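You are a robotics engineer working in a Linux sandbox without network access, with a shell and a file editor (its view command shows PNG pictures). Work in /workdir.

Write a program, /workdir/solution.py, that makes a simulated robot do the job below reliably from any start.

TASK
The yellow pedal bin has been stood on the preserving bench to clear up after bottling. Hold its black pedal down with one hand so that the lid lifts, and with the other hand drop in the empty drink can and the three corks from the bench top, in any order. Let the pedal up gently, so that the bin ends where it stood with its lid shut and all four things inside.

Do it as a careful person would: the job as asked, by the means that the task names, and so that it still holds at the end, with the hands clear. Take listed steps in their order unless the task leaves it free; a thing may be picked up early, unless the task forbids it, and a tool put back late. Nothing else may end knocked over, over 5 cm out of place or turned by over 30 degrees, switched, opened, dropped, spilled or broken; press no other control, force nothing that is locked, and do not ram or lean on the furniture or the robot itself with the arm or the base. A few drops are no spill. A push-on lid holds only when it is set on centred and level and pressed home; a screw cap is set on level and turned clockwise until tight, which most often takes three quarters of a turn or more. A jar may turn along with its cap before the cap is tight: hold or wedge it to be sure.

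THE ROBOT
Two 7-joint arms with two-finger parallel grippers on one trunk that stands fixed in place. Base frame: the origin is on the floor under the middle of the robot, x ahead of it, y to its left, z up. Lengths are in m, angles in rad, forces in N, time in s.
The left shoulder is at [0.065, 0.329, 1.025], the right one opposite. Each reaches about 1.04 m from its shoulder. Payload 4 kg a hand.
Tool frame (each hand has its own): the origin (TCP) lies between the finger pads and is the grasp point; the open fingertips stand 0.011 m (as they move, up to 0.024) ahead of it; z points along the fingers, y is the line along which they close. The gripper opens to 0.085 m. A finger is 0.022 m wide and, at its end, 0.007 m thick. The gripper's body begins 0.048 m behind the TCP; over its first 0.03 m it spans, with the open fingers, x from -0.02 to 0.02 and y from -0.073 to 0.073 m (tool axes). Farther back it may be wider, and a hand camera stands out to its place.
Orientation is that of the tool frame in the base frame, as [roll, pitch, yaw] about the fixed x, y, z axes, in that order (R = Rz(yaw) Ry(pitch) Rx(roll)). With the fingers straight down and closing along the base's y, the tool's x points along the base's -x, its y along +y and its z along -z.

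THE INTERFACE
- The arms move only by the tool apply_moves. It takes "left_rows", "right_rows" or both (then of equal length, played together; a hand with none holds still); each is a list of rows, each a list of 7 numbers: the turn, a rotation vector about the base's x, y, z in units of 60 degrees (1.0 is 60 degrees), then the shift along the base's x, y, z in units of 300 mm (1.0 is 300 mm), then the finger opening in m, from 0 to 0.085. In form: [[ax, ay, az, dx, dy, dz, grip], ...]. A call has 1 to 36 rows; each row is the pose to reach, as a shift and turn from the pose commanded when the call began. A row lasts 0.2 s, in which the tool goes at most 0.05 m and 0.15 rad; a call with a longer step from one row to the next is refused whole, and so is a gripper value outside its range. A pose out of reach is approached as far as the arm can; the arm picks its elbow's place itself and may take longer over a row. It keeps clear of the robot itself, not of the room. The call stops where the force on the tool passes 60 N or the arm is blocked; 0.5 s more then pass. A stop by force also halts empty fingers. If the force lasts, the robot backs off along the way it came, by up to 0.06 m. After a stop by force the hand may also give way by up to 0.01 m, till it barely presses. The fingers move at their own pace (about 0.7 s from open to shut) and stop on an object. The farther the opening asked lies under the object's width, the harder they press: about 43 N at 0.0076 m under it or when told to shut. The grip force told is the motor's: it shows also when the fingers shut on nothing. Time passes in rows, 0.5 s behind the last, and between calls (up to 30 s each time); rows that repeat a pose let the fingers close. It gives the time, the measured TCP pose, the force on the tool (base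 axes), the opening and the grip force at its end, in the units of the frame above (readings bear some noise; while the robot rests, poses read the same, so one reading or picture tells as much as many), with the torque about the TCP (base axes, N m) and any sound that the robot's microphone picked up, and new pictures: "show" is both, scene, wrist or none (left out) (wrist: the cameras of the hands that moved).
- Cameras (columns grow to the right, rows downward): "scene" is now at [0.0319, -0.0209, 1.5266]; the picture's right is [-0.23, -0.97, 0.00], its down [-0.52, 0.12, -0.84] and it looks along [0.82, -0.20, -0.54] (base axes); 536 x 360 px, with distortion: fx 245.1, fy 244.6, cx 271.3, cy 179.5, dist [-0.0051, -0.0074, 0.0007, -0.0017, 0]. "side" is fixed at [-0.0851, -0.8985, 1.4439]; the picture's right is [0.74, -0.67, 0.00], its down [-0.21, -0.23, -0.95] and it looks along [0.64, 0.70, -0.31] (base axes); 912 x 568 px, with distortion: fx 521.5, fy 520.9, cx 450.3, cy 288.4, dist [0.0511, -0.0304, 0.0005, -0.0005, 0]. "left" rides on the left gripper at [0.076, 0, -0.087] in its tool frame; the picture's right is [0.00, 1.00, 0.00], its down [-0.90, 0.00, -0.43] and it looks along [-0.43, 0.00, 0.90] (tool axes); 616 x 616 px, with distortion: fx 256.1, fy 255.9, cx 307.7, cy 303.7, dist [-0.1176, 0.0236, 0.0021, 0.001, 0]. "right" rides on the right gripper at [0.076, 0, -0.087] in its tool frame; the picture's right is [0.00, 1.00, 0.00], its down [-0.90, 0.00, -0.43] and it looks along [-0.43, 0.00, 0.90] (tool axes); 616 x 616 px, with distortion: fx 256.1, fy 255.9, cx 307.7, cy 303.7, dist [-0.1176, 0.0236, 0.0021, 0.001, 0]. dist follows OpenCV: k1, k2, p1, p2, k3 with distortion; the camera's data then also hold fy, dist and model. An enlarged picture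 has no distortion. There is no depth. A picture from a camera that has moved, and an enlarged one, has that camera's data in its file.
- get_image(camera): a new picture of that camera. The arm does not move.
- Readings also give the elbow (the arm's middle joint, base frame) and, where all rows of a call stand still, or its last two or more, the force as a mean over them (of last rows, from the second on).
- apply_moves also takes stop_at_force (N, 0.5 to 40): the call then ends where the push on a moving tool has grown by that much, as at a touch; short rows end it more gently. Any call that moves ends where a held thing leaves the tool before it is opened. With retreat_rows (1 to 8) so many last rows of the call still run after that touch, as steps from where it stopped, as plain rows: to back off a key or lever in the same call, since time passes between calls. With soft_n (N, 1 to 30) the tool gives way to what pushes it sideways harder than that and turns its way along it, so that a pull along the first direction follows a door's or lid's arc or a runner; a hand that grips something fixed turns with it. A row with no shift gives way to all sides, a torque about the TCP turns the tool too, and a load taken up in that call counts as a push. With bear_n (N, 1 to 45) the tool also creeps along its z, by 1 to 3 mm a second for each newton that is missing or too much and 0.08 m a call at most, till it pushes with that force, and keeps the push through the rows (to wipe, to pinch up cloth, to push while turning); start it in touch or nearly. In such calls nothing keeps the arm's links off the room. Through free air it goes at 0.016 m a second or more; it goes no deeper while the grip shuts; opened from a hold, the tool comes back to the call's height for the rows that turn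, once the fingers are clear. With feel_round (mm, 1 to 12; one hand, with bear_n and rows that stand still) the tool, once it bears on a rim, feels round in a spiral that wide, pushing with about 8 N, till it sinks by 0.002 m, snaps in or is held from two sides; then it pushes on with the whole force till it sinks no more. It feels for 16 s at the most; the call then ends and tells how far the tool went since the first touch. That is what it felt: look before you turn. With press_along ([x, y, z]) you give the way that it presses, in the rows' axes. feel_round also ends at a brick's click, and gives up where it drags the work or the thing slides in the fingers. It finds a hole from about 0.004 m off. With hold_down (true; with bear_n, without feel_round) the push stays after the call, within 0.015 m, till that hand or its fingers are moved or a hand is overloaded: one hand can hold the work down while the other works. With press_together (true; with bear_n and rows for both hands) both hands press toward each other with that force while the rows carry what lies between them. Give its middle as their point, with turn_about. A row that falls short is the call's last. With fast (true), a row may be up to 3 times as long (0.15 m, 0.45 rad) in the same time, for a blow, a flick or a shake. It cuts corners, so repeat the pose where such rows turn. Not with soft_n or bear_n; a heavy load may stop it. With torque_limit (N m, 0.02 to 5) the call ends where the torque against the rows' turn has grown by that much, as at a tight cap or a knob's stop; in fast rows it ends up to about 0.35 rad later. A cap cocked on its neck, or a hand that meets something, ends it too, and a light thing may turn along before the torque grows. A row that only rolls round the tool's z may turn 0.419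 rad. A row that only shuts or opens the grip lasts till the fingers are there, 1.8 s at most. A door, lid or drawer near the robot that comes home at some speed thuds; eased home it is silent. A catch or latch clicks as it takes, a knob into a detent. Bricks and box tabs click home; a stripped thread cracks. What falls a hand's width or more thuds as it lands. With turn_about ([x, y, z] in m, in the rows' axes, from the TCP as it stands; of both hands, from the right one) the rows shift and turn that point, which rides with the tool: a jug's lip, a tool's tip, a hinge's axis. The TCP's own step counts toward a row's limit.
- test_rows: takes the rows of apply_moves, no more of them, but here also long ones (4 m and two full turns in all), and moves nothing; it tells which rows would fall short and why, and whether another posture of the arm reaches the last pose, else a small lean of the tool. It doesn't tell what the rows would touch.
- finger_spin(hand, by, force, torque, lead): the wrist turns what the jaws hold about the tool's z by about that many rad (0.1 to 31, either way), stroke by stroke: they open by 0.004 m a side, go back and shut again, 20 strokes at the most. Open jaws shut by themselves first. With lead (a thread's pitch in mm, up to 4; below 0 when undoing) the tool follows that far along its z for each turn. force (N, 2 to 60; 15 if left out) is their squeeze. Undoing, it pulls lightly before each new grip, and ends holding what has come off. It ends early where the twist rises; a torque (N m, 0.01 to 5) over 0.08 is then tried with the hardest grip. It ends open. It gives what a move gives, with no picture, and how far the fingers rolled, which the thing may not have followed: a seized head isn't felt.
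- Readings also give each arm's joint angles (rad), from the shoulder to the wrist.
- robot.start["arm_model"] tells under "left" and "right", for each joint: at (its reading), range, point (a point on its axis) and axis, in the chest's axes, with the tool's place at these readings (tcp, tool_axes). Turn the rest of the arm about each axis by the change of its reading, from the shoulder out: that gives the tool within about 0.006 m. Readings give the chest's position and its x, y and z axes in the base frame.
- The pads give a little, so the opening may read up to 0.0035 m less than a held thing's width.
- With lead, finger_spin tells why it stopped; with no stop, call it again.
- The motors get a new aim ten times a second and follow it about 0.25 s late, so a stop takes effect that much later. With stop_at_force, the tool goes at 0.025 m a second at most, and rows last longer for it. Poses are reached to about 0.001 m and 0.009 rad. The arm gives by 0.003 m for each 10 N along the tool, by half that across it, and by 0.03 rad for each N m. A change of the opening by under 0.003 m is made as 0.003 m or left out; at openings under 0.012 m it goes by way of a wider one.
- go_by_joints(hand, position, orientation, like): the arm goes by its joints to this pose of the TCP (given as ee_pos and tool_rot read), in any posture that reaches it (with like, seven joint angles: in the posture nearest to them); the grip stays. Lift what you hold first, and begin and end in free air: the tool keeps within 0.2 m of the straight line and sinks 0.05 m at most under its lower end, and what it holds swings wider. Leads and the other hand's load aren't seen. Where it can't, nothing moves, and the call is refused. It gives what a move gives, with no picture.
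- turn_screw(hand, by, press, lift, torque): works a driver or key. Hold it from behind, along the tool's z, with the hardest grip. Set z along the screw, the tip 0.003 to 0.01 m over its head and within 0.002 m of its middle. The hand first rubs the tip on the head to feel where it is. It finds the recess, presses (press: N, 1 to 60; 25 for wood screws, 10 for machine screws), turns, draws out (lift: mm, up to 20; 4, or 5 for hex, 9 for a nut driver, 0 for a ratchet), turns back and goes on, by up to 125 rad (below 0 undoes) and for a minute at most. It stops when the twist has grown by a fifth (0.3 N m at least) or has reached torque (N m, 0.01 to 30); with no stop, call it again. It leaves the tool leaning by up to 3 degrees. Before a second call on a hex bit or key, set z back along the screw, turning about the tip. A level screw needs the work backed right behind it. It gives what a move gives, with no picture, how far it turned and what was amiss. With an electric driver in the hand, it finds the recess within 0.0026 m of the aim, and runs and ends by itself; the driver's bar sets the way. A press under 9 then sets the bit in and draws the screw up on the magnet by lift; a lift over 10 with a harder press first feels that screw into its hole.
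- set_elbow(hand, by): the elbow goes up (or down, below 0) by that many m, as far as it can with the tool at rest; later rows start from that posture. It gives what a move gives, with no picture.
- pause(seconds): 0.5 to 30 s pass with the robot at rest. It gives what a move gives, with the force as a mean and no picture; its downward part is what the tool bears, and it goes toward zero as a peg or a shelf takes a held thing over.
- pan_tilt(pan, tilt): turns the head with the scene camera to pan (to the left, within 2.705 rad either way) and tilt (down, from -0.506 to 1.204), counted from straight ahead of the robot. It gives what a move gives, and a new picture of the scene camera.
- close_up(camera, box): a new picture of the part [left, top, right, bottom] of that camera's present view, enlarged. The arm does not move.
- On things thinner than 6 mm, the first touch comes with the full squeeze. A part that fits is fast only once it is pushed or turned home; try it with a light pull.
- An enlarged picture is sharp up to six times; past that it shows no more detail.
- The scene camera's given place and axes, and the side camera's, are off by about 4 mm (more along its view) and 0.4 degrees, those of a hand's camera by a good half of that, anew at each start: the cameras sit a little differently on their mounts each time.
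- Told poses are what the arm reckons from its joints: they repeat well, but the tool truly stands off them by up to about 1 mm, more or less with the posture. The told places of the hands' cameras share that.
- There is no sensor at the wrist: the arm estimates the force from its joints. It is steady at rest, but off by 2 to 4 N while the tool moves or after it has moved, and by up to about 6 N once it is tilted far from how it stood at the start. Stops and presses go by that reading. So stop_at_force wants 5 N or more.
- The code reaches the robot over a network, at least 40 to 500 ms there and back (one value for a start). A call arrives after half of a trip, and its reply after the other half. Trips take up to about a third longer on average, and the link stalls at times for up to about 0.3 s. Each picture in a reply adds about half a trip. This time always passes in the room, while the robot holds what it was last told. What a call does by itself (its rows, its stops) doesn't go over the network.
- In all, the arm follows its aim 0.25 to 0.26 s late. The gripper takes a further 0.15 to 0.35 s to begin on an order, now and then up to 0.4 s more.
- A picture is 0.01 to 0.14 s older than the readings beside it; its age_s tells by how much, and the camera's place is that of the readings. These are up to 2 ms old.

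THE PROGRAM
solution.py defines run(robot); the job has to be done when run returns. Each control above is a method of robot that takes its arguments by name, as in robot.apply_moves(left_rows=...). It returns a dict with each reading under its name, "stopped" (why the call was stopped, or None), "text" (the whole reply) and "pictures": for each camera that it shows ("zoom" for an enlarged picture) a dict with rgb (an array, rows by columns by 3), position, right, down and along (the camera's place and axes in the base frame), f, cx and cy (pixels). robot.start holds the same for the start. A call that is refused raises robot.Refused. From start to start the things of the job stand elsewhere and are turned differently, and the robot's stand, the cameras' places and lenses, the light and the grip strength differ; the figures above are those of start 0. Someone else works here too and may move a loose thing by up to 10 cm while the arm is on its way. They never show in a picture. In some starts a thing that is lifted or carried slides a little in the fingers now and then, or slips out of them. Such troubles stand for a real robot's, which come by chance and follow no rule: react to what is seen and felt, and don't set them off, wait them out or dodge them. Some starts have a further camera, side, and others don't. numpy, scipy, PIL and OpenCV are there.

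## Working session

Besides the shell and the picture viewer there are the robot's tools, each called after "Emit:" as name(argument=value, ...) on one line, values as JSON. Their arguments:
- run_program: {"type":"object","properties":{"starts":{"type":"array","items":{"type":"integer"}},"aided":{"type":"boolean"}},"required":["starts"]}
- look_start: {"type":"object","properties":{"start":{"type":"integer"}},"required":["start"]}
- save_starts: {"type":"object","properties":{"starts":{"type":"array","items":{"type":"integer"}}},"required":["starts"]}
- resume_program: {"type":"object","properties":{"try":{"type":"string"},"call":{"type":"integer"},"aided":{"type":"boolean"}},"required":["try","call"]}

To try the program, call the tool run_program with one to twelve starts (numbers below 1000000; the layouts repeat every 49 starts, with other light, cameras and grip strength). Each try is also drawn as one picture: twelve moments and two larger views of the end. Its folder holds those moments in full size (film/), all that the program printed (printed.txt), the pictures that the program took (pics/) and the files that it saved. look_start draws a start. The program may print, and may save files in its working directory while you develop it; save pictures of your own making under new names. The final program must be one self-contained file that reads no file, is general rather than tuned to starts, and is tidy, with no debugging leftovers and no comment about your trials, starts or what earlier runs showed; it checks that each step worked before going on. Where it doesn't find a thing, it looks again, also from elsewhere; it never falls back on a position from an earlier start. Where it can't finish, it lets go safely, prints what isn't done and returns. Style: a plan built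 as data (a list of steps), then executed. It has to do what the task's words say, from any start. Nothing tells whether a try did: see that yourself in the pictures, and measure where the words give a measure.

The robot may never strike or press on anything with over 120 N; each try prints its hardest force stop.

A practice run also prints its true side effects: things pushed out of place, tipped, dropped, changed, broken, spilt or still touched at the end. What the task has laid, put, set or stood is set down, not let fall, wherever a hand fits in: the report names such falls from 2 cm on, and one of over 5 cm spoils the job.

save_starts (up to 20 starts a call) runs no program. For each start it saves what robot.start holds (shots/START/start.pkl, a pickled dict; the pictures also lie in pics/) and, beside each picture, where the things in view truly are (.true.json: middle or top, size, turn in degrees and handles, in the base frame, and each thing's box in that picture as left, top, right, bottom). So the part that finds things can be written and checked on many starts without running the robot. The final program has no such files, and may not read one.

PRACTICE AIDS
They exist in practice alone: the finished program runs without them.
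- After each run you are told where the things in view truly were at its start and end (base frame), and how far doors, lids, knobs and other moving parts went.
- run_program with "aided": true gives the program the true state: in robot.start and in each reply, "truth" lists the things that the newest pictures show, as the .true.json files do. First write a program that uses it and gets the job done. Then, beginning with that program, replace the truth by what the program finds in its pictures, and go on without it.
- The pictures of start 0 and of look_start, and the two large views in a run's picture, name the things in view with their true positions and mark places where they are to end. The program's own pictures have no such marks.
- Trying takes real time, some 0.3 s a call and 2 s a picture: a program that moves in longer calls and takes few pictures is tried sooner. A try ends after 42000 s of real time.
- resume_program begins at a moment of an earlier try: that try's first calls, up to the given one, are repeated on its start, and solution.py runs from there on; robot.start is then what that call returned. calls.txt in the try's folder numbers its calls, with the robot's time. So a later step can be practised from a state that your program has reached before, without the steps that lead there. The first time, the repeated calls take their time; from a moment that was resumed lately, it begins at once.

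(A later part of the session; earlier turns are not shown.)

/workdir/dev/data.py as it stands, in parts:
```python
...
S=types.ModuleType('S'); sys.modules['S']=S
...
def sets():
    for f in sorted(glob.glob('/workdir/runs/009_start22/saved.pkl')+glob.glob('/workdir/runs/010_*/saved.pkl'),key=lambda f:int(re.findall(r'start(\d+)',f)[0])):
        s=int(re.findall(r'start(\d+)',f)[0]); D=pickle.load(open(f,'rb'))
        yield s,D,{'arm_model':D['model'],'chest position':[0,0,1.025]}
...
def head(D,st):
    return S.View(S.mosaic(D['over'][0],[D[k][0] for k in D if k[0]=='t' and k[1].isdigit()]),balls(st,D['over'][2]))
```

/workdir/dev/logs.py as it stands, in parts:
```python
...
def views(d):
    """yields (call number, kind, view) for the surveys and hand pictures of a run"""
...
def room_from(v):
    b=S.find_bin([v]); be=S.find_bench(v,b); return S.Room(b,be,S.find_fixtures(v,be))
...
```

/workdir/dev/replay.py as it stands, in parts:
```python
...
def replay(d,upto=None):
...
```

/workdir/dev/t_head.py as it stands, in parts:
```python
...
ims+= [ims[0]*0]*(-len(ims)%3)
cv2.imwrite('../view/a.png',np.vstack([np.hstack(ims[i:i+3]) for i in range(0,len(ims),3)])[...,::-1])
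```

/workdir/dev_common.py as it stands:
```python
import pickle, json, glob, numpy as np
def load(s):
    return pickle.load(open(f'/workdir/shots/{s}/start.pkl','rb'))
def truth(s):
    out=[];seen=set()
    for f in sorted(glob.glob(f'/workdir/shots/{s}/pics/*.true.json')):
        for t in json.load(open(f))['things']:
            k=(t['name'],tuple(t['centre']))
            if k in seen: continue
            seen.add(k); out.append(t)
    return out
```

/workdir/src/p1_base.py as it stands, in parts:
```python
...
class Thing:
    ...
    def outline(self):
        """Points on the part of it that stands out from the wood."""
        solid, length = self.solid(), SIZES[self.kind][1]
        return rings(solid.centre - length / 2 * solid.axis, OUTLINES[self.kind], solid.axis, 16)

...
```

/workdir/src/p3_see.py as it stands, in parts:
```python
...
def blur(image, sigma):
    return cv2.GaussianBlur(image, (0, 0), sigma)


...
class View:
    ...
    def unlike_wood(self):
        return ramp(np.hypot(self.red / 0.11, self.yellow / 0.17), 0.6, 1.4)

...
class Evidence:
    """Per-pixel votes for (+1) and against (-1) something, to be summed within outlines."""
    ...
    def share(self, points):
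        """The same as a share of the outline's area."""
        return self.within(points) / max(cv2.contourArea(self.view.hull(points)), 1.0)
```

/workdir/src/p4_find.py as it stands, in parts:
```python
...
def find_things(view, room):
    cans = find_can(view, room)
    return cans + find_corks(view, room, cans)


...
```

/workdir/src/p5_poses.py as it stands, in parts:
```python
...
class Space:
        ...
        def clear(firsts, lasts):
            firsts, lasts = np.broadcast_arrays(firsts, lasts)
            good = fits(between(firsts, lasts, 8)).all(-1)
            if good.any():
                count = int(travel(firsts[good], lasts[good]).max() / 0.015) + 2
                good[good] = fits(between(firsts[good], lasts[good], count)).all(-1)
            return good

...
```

View /workdir/view/a.png

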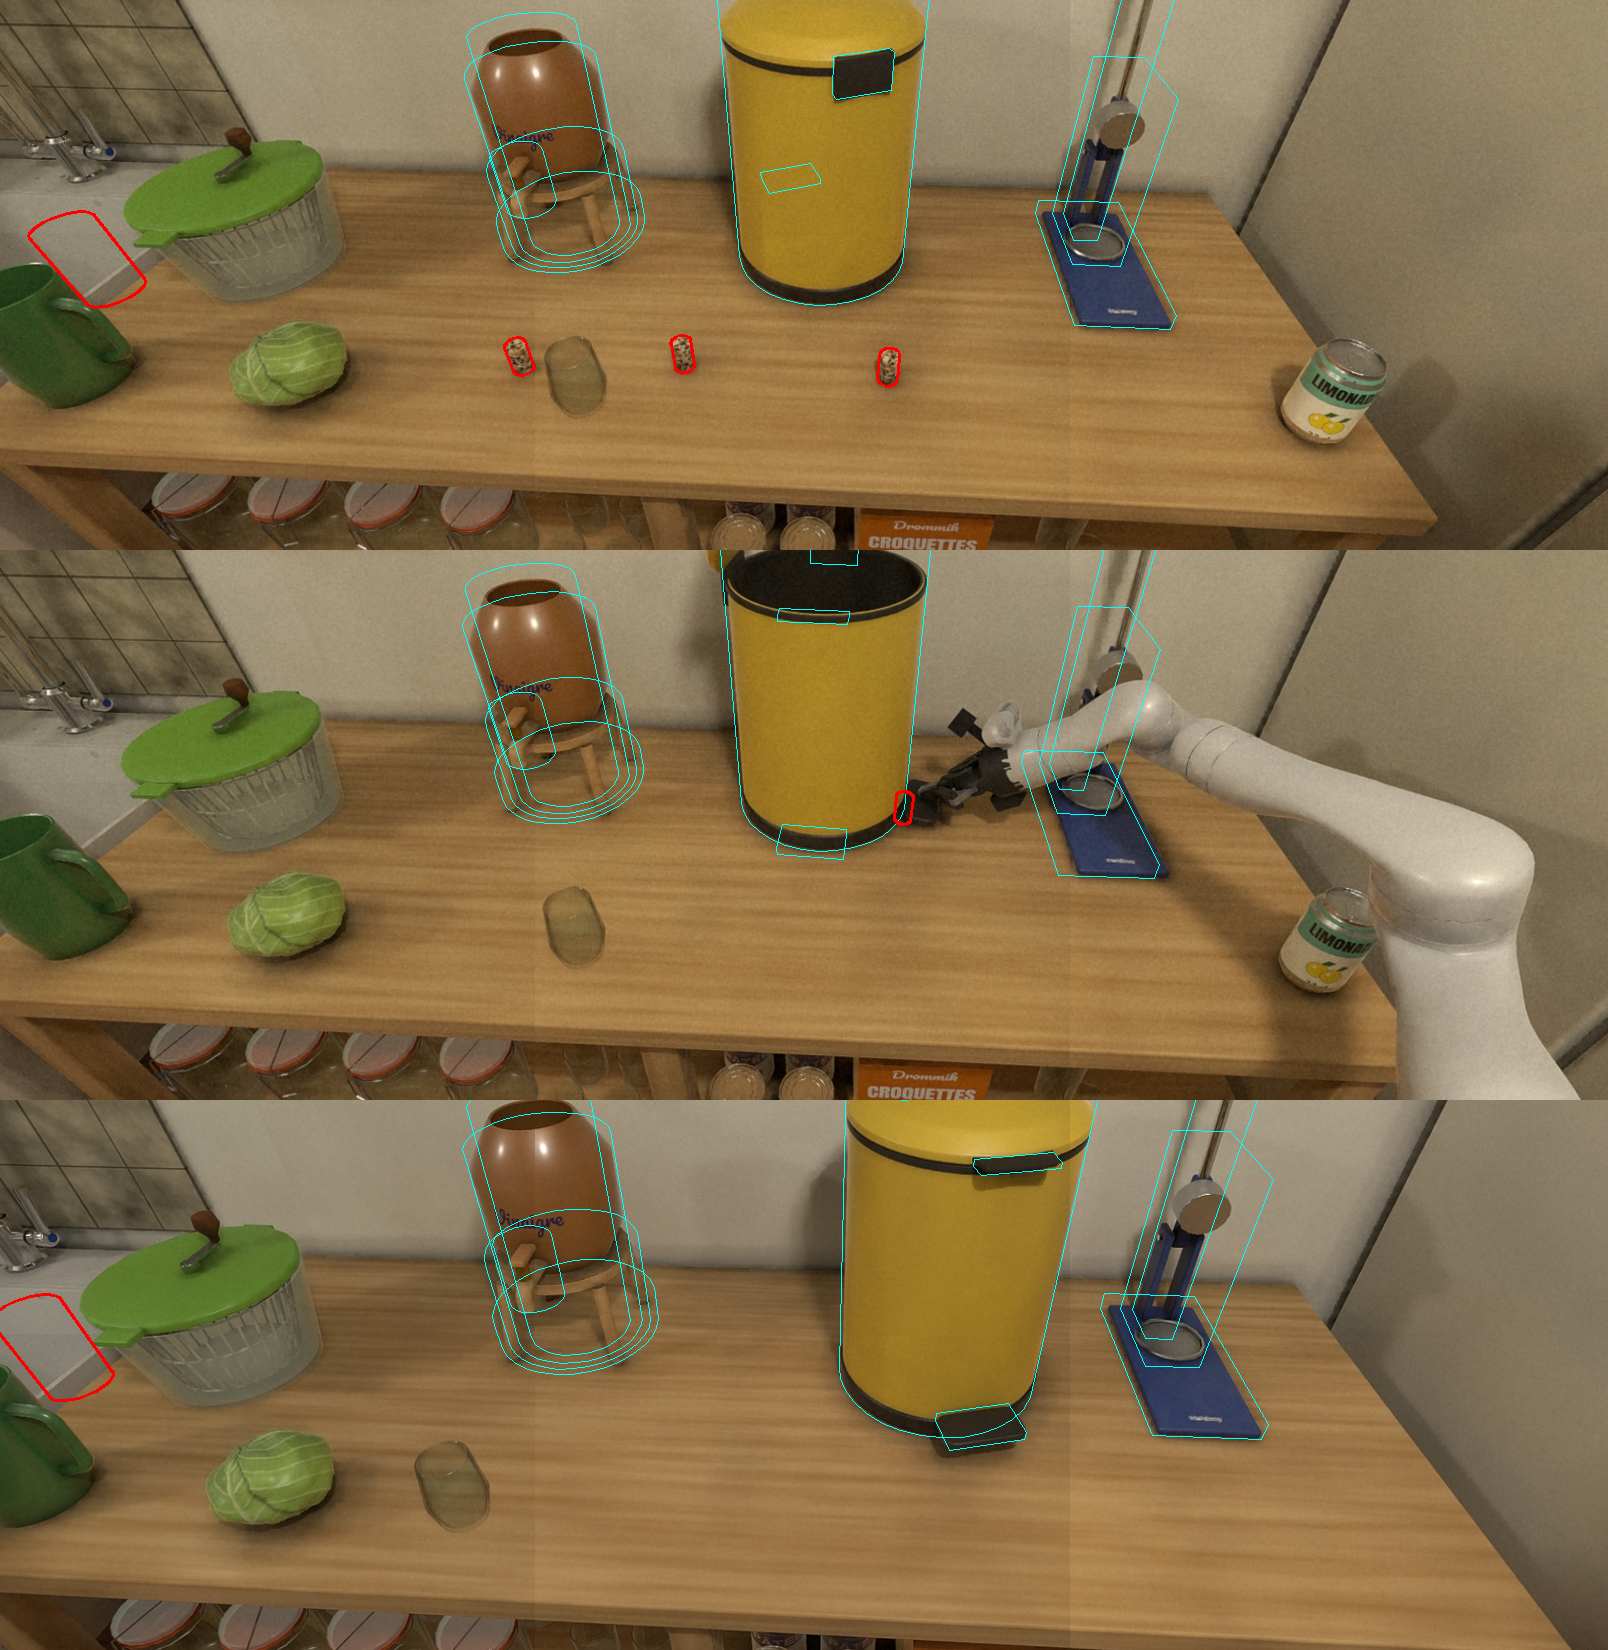

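```bash
cd /workdir/dev; cat > t_sv.py <<'EOF'
from logs import *
fit0=S.fit_thing; rec=[]
def fit(ev,kind,xy):
    t,sh=fit0(ev,kind,xy); v=ev.view
    teal=(S.Evidence(v,v.teal()).share(t.outline())+1)/2 if kind=='can' else 0
    rec.append((kind,t.xy.round(2).tolist(),None if t.lying is None else round(t.lying),round(sh,2),round(teal,2))); return t,sh
S.fit_thing=fit
def go(name,v):
    room=room_from(v); rec.clear(); th=S.find_things(v,room); print(name,[r for r in rec if r[3]>0])
for d in sys.argv[1:]:
    for i,k,f in views(d):
        if k=='survey': go(f'{d} {i}',f())
for s,D,st in sets(): go(s,head(D,st))
EOF
python3 t_sv.py 015_start0 015_start2 015_start5 015_start9; python3 - <<'EOF'
import sys; sys.path.insert(0,'/workdir')
from dev_common import truth
import numpy as np
for n in ('cork','empty lemonade can'):
    p=np.array([t['centre'][:2] for s in range(49) if s not in (1,22) for t in truth(s) if t['name']==n]); print(n,len(p),p.min(0),p.max(0))
EOF
```

```text
015_start0 5 [('can', [0.54, -0.62], None, 0.49, 0.2), ('can', [0.54, -0.62], None, 0.49, 0.2), ('cork', [0.57, -0.01], None, 0.95, 0), ('cork', [0.52, -0.09], None, 0.95, 0), ('cork', [0.47, -0.04], None, 0.94, 0), ('cork', [0.73, 0.15], None, 0.1, 0)]
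015_start0 93 [('can', [0.71, 0.99], None, 1.0, -0.0), ('cork', [0.73, 0.15], None, 0.11, 0)]
015_start0 122 []
015_start0 149 [('can', [0.71, 0.99], None, 1.0, -0.0), ('cork', [0.73, 0.15], None, 0.11, 0)]
015_start0 161 [('can', [0.71, 0.99], None, 1.0, -0.0), ('cork', [0.73, 0.15], None, 0.11, 0)]
015_start0 169 [('can', [0.71, 0.99], None, 1.0, 0.0), ('cork', [0.73, 0.15], None, 0.11, 0)]
015_start0 181 [('can', [0.71, 0.99], None, 1.0, 0.0), ('cork', [0.73, 0.15], None, 0.12, 0), ('cork', [1.0, -0.46], 236, 0.01, 0)]
015_start0 189 [('cork', [0.73, 0.15], None, 0.13, 0)]
015_start0 196 [('can', [0.72, 0.99], None, 1.0, -0.0), ('cork', [0.73, 0.15], None, 0.12, 0)]
015_start2 5 [('can', [0.51, -0.31], None, 0.81, 0.16), ('can', [0.51, -0.31], None, 0.81, 0.16), ('cork', [0.82, 0.18], None, 0.98, 0), ('cork', [0.54, 0.21], None, 0.96, 0), ('cork', [0.49, 0.25], None, 0.91, 0), ('cork', [0.7, -0.1], None, 0.2, 0)]
015_start2 112 [('can', [0.73, 0.98], None, 0.99, 0.0), ('cork', [0.7, -0.1], None, 0.2, 0), ('cork', [0.71, -0.19], -2, 0.05, 0)]
015_start2 140 [('can', [0.73, 0.98], None, 0.98, 0.01)]
015_start2 152 [('can', [0.73, 0.98], None, 0.98, 0.01)]
015_start2 164 [('can', [0.73, 0.98], None, 0.98, 0.01)]
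015_start2 176 [('can', [0.73, 0.98], None, 0.98, 0.01)]
015_start2 188 [('can', [0.73, 0.98], None, 0.98, 0.01)]
015_start2 200 [('can', [0.73, 0.98], None, 0.98, 0.01)]
015_start2 225 [('can', [0.73, 0.98], None, 0.97, 0.01), ('cork', [0.7, -0.1], None, 0.19, 0), ('cork', [0.7, -0.18], None, 0.02, 0)]
015_start2 253 [('can', [0.73, 0.98], None, 0.99, 0.01)]
015_start2 265 [('can', [0.73, 0.98], None, 0.99, 0.01)]
015_start2 277 [('can', [0.73, 0.98], None, 0.99, 0.0)]
015_start2 289 [('can', [0.73, 0.98], None, 0.99, 0.01)]
015_start2 301 [('can', [0.73, 0.98], None, 0.99, 0.01)]
015_start2 313 [('can', [0.73, 0.98], None, 0.99, 0.01)]
015_start2 338 [('can', [0.73, 0.98], None, 0.98, 0.01), ('cork', [0.7, -0.1], None, 0.18, 0), ('cork', [0.71, -0.19], 189, 0.08, 0)]
015_start2 350 [('can', [0.73, 0.98], None, 0.98, 0.01), ('cork', [0.7, -0.1], None, 0.2, 0), ('cork', [0.7, -0.18], None, 0.03, 0)]
015_start2 362 [('can', [0.73, 0.98], None, 0.98, 0.01), ('cork', [0.7, -0.1], None, 0.2, 0), ('cork', [0.7, -0.18], None, 0.03, 0)]
015_start2 374 [('can', [0.73, 0.98], None, 0.98, 0.01), ('cork', [0.7, -0.1], None, 0.16, 0), ('cork', [0.7, -0.18], None, 0.03, 0)]
015_start2 386 [('can', [0.73, 0.98], None, 0.98, 0.01), ('cork', [0.7, -0.1], None, 0.17, 0), ('cork', [0.7, -0.18], None, 0.03, 0)]
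015_start2 398 [('can', [0.73, 0.98], None, 0.98, 0.01), ('cork', [0.7, -0.1], None, 0.16, 0), ('cork', [0.7, -0.18], None, 0.04, 0)]
015_start2 410 [('can', [0.73, 0.98], None, 0.98, 0.01), ('cork', [0.7, -0.1], None, 0.15, 0), ('cork', [0.7, -0.18], None, 0.03, 0)]
015_start2 418 [('can', [0.73, 0.98], None, 0.99, 0.01), ('cork', [0.7, -0.1], None, 0.19, 0), ('cork', [0.7, -0.18], None, 0.04, 0)]
015_start2 430 [('can', [0.73, 0.98], None, 0.98, 0.01), ('cork', [0.7, -0.1], None, 0.21, 0), ('cork', [0.7, -0.18], None, 0.04, 0)]
015_start2 442 [('cork', [0.7, -0.1], None, 0.2, 0), ('cork', [0.71, -0.19], 185, 0.07, 0)]
015_start2 450 [('cork', [0.7, -0.1], None, 0.2, 0), ('cork', [0.7, -0.18], None, 0.04, 0)]
015_start2 457 [('can', [0.72, 0.99], None, 1.0, 0.0), ('cork', [0.71, -0.1], None, 0.17, 0)]
015_start2 464 [('cork', [0.7, -0.11], None, 0.11, 0)]
015_start2 501 []
015_start2 526 [('can', [0.73, 0.98], None, 0.98, 0.01), ('cork', [0.7, -0.1], None, 0.19, 0), ('cork', [0.71, -0.18], 208, 0.09, 0)]
015_start5 5 [('can', [0.54, -0.34], None, 0.91, 0.14), ('can', [0.54, -0.34], None, 0.91, 0.14), ('cork', [0.61, -0.07], None, 0.95, 0), ('cork', [0.51, -0.13], None, 0.91, 0), ('cork', [0.49, 0.08], None, 0.88, 0), ('cork', [0.79, -0.28], None, 0.26, 0), ('cork', [0.79, -0.33], 159, 0.11, 0)]
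015_start5 94 [('cork', [0.78, -0.28], None, 0.24, 0), ('cork', [0.8, -0.33], 171, 0.1, 0)]
015_start9 5 [('can', [0.56, -0.54], None, 0.5, 0.18), ('can', [0.56, -0.54], None, 0.5, 0.18), ('can', [0.71, 1.03], None, 1.0, 0.0), ('cork', [0.6, 0.4], None, 0.93, 0), ('cork', [0.61, 0.2], None, 0.94, 0), ('cork', [0.6, -0.05], None, 0.91, 0)]
015_start9 254 [('can', [0.56, -0.54], None, 0.06, 0.4), ('cork', [0.82, -0.09], None, 0.34, 0), ('cork', [0.81, -0.13], None, 0.08, 0), ('cork', [1.04, 0.18], 107, 0.06, 0)]
015_start9 281 [('can', [0.56, -0.54], None, 0.5, 0.18), ('can', [0.56, -0.54], None, 0.5, 0.18), ('cork', [0.83, -0.11], 103, 0.38, 0), ('cork', [0.83, -0.09], None, 0.02, 0)]
015_start9 358 [('cork', [0.81, -0.09], 76, 0.12, 0), ('cork', [0.8, -0.1], None, 0.07, 0), ('cork', [1.03, 0.18], 121, 0.03, 0)]
015_start9 365 [('can', [0.71, 1.04], None, 1.0, 0.0), ('cork', [0.83, -0.09], 126, 0.05, 0), ('cork', [1.02, 0.18], 72, 0.07, 0)]
015_start9 372 [('cork', [0.79, -0.08], 105, 0.19, 0), ('cork', [0.79, -0.1], None, 0.17, 0), ('cork', [0.79, -0.1], None, 0.17, 0)]
0 [('can', [0.54, -0.62], None, 0.46, 0.19), ('can', [0.54, -0.62], None, 0.46, 0.19), ('cork', [0.57, -0.01], None, 0.94, 0), ('cork', [0.47, -0.04], None, 0.95, 0), ('cork', [0.52, -0.09], None, 0.93, 0), ('cork', [0.73, 0.15], None, 0.12, 0)]
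2 [('can', [0.51, -0.31], None, 0.8, 0.15), ('can', [0.51, -0.31], None, 0.8, 0.15), ('cork', [0.82, 0.18], None, 0.97, 0), ('cork', [0.54, 0.21], None, 0.94, 0), ('cork', [0.5, 0.25], None, 0.67, 0), ('cork', [0.7, -0.1], None, 0.19, 0)]
3 [('can', [0.59, -0.32], None, 0.87, 0.17), ('can', [0.59, -0.32], None, 0.87, 0.17), ('cork', [0.59, 0.31], None, 0.85, 0), ('cork', [0.49, 0.2], None, 0.85, 0), ('cork', [0.64, 0.14], None, 0.86, 0)]
4 [('can', [0.55, -0.09], None, 0.91, 0.21), ('can', [0.55, -0.09], None, 0.91, 0.21), ('cork', [0.61, 0.35], None, 0.95, 0), ('cork', [0.59, 0.51], None, 0.97, 0), ('cork', [0.52, 0.01], None, 0.95, 0)]
5 [('can', [0.54, -0.34], None, 0.9, 0.13), ('can', [0.54, -0.34], None, 0.9, 0.13), ('cork', [0.61, -0.07], None, 0.95, 0), ('cork', [0.51, -0.13], None, 0.93, 0), ('cork', [0.49, 0.08], None, 0.44, 0), ('cork', [0.78, -0.28], None, 0.23, 0), ('cork', [0.78, -0.32], None, 0.12, 0)]
6 [('can', [0.62, -0.21], None, 0.84, 0.17), ('can', [0.62, -0.21], None, 0.84, 0.17), ('cork', [0.57, 0.33], None, 0.85, 0), ('cork', [0.55, 0.53], None, 0.84, 0), ('cork', [0.56, 0.21], None, 0.81, 0)]
7 [('can', [0.55, -0.57], None, 0.59, 0.17), ('can', [0.55, -0.57], None, 0.59, 0.17), ('cork', [0.68, 0.14], None, 0.97, 0), ('cork', [0.49, 0.15], None, 0.96, 0), ('cork', [0.51, -0.18], None, 0.95, 0), ('cork', [0.94, -0.11], 108, 0.16, 0), ('cork', [0.92, -0.08], 149, 0.15, 0)]
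8 [('can', [0.54, -0.58], None, 0.6, 0.14), ('cork', [0.6, 0.08], None, 0.96, 0), ('cork', [0.53, 0.29], None, 0.93, 0), ('cork', [0.51, -0.02], None, 0.96, 0), ('cork', [0.84, 0.11], None, 0.11, 0), ('cork', [1.09, 0.16], 11, 0.08, 0)]
9 [('can', [0.56, -0.54], None, 0.5, 0.18), ('can', [0.56, -0.54], None, 0.5, 0.18), ('cork', [0.61, 0.2], None, 0.96, 0), ('cork', [0.6, 0.4], None, 0.93, 0), ('cork', [0.61, -0.05], None, 0.89, 0), ('cork', [0.85, -0.02], None, 0.01, 0), ('cork', [1.03, 0.19], 106, 0.07, 0)]
10 [('can', [0.66, -0.33], None, 0.68, 0.16), ('can', [0.66, -0.33], None, 0.68, 0.16), ('cork', [0.62, 0.31], None, 0.89, 0), ('cork', [0.53, 0.21], None, 0.89, 0), ('cork', [0.59, -0.14], None, 0.88, 0), ('cork', [0.71, -0.11], None, 0.17, 0)]
11 [('can', [0.59, -0.23], None, 0.81, 0.14), ('can', [0.59, -0.23], None, 0.81, 0.14), ('cork', [0.63, 0.02], None, 0.95, 0), ('cork', [0.46, 0.19], None, 0.93, 0), ('cork', [0.59, 0.24], None, 0.92, 0), ('cork', [0.8, 0.02], None, 0.29, 0)]
12 [('can', [0.56, -0.06], None, 0.75, 0.12), ('can', [0.56, -0.06], None, 0.75, 0.12), ('can', [0.56, -0.06], None, 0.75, 0.12), ('cork', [0.57, 0.24], None, 0.98, 0), ('cork', [0.5, 0.22], None, 0.95, 0), ('cork', [0.52, 0.36], None, 0.92, 0), ('cork', [0.72, 0.1], -11, 0.18, 0), ('cork', [0.71, 0.01], None, 0.14, 0)]
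22 [('can', [0.57, 0.22], None, 0.82, 0.16), ('can', [0.57, 0.22], None, 0.82, 0.16), ('cork', [0.65, 0.59], None, 0.92, 0), ('cork', [0.52, 0.36], None, 0.86, 0), ('cork', [0.34, 0.43], None, 0.87, 0), ('cork', [0.68, 0.45], 116, 0.39, 0), ('cork', [0.73, 0.38], 11, 0.19, 0)]
cork 141 [ 0.462 -0.224] [0.853 0.532]
empty lemonade can 47 [ 0.481 -0.604] [ 0.654 -0.065]
```

```bash
cd /workdir/dev; cat > t_hand.py <<'EOF'
from replay import *
fit0=S.fit_thing; rec=[]
def fit(ev,kind,xy):
    t,sh=fit0(ev,kind,xy); v=ev.view
    teal=(S.Evidence(v,v.teal()).share(t.outline())+1)/2 if kind=='can' else 0
    if v.on_hand and sh>0: rec.append((kind,t.xy.round(3).tolist(),None if t.lying is None else round(t.lying),round(sh,2),round(teal,2)))
    return t,sh
S.fit_thing=fit; S.trace=lambda *a:None
ft=S.find_things
def f2(v,room):
    rec.clear(); o=ft(v,room)
    if v.on_hand: print('  ',v.origin.round(2),rec)
    return o
S.find_things=f2
for d,n in eval(sys.argv[1]): print(d); replay(d,n)
EOF
python3 t_hand.py "[('015_start0',130),('015_start2',145),('015_start5',90),('015_start9',None)]"
```

```text
015_start0
   [ 0.46 -0.05  1.1 ] [('cork', [0.467, -0.047], None, 0.42, 0), ('cork', [0.52, -0.091], None, 0.21, 0), ('cork', [0.562, -0.01], None, 0.23, 0)]
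   [ 0.52 -0.09  1.1 ] [('cork', [0.52, -0.09], None, 0.44, 0), ('cork', [0.563, -0.01], None, 0.16, 0)]
   [ 0.56 -0.01  1.1 ] [('cork', [0.563, -0.009], None, 0.44, 0), ('cork', [0.432, -0.011], 120, 0.01, 0), ('cork', [0.551, -0.084], None, 0.06, 0)]
   [ 0.54 -0.61  1.16] [('can', [0.529, -0.607], None, 0.99, -0.0)]
   [0.66 0.92 1.14] [('can', [0.567, 1.051], None, 0.98, 0.0), ('can', [0.568, 1.051], None, 0.98, 0.0)]
   [0.6  0.87 1.17] [('can', [0.537, 1.167], None, 1.0, 0.0), ('can', [0.537, 1.167], None, 1.0, 0.0)]
a can is left for later: a can is not to be seen
015_start2
   [ 0.5  -0.31  1.16] [('can', [0.501, -0.306], None, 0.83, -0.0), ('cork', [0.705, -0.136], None, 0.0, 0)]
   [ 0.52 -0.03  1.16] [('can', [0.528, -0.028], None, 0.91, 0.0), ('cork', [0.493, 0.25], None, 0.45, 0), ('cork', [0.539, 0.206], None, 0.43, 0), ('cork', [0.469, -0.178], None, 0.06, 0)]
   [0.49 0.25 1.1 ] [('cork', [0.495, 0.254], None, 0.74, 0), ('cork', [0.541, 0.208], None, 0.64, 0), ('cork', [0.454, 0.325], None, 0.23, 0)]
   [0.54 0.21 1.1 ] [('cork', [0.541, 0.208], None, 0.77, 0), ('cork', [0.545, -0.097], None, 0.0, 0), ('cork', [0.507, 0.274], None, 0.16, 0), ('cork', [0.468, 0.162], None, 0.1, 0), ('cork', [0.468, 0.162], None, 0.1, 0)]
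   [0.54 0.21 1.1 ] [('cork', [0.488, 0.205], None, 0.81, 0), ('cork', [0.564, -0.154], 115, 0.0, 0), ('cork', [0.505, 0.277], None, 0.16, 0), ('cork', [0.457, 0.156], 30, 0.06, 0)]
   [0.48 0.21 1.1 ] [('can', [0.531, -0.036], None, 0.13, 0.41), ('cork', [0.489, 0.205], None, 0.77, 0), ('cork', [0.452, 0.286], 113, 0.13, 0), ('cork', [0.559, -0.107], None, 0.01, 0)]
   [ 0.52 -0.02  1.16] [('can', [0.53, -0.03], None, 0.96, -0.0), ('cork', [0.549, 0.151], 98, 0.15, 0), ('cork', [0.537, 0.116], 148, 0.07, 0)]
   [0.81 0.18 1.1 ] [('cork', [0.817, 0.183], None, 0.78, 0), ('cork', [0.78, 0.251], None, 0.24, 0), ('cork', [0.761, 0.141], None, 0.08, 0)]
   [0.65 0.91 1.13] [('can', [0.576, 1.074], None, 0.96, 0.02), ('can', [0.576, 1.075], None, 0.96, 0.02), ('cork', [0.759, 0.847], 132, 0.0, 0)]
   [0.64 0.9  1.13] [('can', [0.568, 1.066], None, 1.0, 0.0), ('can', [0.568, 1.065], None, 0.99, 0.0)]
015_start5
   [0.48 0.08 1.1 ] [('cork', [0.597, -0.06], None, 0.64, 0), ('cork', [0.478, 0.084], None, 0.73, 0), ('cork', [0.499, -0.119], None, 0.64, 0)]
   [ 0.49 -0.12  1.1 ] [('can', [0.526, -0.331], None, 0.17, 0.41), ('can', [0.526, -0.331], None, 0.17, 0.41), ('can', [0.526, -0.332], None, 0.17, 0.41), ('cork', [0.5, -0.121], None, 0.76, 0), ('cork', [0.598, -0.061], None, 0.66, 0)]
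   [ 0.59 -0.06  1.1 ] [('cork', [0.599, -0.06], None, 0.77, 0), ('cork', [0.449, -0.029], None, 0.09, 0)]
   [ 0.51 -0.29  1.15] [('can', [0.527, -0.326], None, 0.87, -0.0)]
015_start9
   [ 0.6  -0.05  1.1 ] [('cork', [0.603, -0.054], None, 0.7, 0), ('cork', [0.613, 0.205], None, 0.55, 0)]
   [0.63 0.19 1.1 ] [('cork', [0.596, 0.4], None, 0.77, 0), ('cork', [0.613, 0.2], None, 0.67, 0), ('cork', [0.531, 0.169], None, 0.08, 0)]
   [0.64 0.43 1.09] [('cork', [0.598, 0.399], None, 0.76, 0), ('cork', [0.448, 0.406], 75, 0.01, 0)]
   [0.65 0.94 1.13] [('can', [0.568, 1.097], None, 0.97, 0.0), ('can', [0.568, 1.097], None, 0.97, 0.0)]
   [0.59 0.91 1.17] [('can', [0.542, 1.252], None, 1.0, 0.0), ('can', [0.542, 1.251], None, 1.0, 0.0)]
a can is left for later: a can is not to be seen
   [ 0.56 -0.54  1.16] [('can', [0.562, -0.534], None, 0.98, 0.0), ('cork', [0.42, -0.368], 24, 0.0, 0)]
   [0.5  0.33 1.15] []
   [0.51 0.56 1.15] [('cork', [0.473, 0.516], None, 0.12, 0)]
   [0.5  0.1  1.15] []
   [0.52 0.79 1.15] [('cork', [0.498, 0.742], None, 0.13, 0)]
   [0.78 0.33 1.15] [('cork', [0.64, 0.328], None, 0.19, 0), ('cork', [0.732, 0.309], None, 0.12, 0)]
   [0.78 0.56 1.15] [('cork', [0.646, 0.515], None, 0.21, 0), ('cork', [0.744, 0.528], None, 0.12, 0)]
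   [0.68 0.13 1.17] [('cork', [0.618, 0.143], None, 0.15, 0)]
   [0.69 0.74 1.17] [('can', [0.602, 1.051], 204, 0.86, 0.05), ('cork', [0.642, 0.696], None, 0.1, 0), ('cork', [0.723, 0.731], None, 0.09, 0)]
   [ 0.5  -0.33  1.15] []
   [ 0.48 -0.55  1.21] []
   [ 0.51 -0.1   1.15] []
   [ 0.78 -0.33  1.15] []
   [ 0.79 -0.55  1.15] []
   [ 0.71 -0.12  1.13] []
Not done: 1 cork(s) not known to be in the bin
```

```bash
cd /workdir/dev; cat > t_v.py <<'EOF'
from logs import *
ims=[]
def weak(v,s1=0,s2=2.5):
    L=S.blur(v.light,s1) if s1 else v.light
    du,dv=(cv2.Sobel(L,cv2.CV_32F,*o)/8 for o in ((1,0),(0,1)))
    uu,uv,vv=(S.blur(p,s2) for p in (du*du,du*dv,dv*dv))
    return np.sqrt(np.maximum((uu+vv)/2-np.hypot((uu-vv)/2,uv),0))
for d,idx in [('015_start0',1),('015_start2',3),('015_start5',1),('015_start9',[x[0] for x in views('015_start9') if x[1] in S.SIDES].index(min(x[0] for x in views('015_start9') if x[1] in S.SIDES and x[0]>212)))]:
    i,k,f=[x for x in views(d) if x[1] in S.SIDES][idx]; v=f(); w=weak(v)
    wood=(v.unlike_wood()<.5)&v.seen
    print(d,i,k,np.percentile(w[wood],[50,90,99]),w[wood].max())
    ims.append(np.vstack([v.rgb[100:500,100:500],np.dstack([np.uint8(np.clip(w/0.08,0,1)*255)[100:500,100:500]]*3)]))
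cv2.imwrite('../view/a.png',np.hstack(ims)[...,::-1])
EOF
python3 t_v.py
```

```text
015_start0 30 right [0.003 0.006 0.042] 0.108593844
015_start2 41 left [0.003 0.006 0.04 ] 0.17533745
015_start5 30 left [0.004 0.006 0.061] 0.15274246
015_start9 216 left [0.004 0.007 0.047] 0.21387638
```

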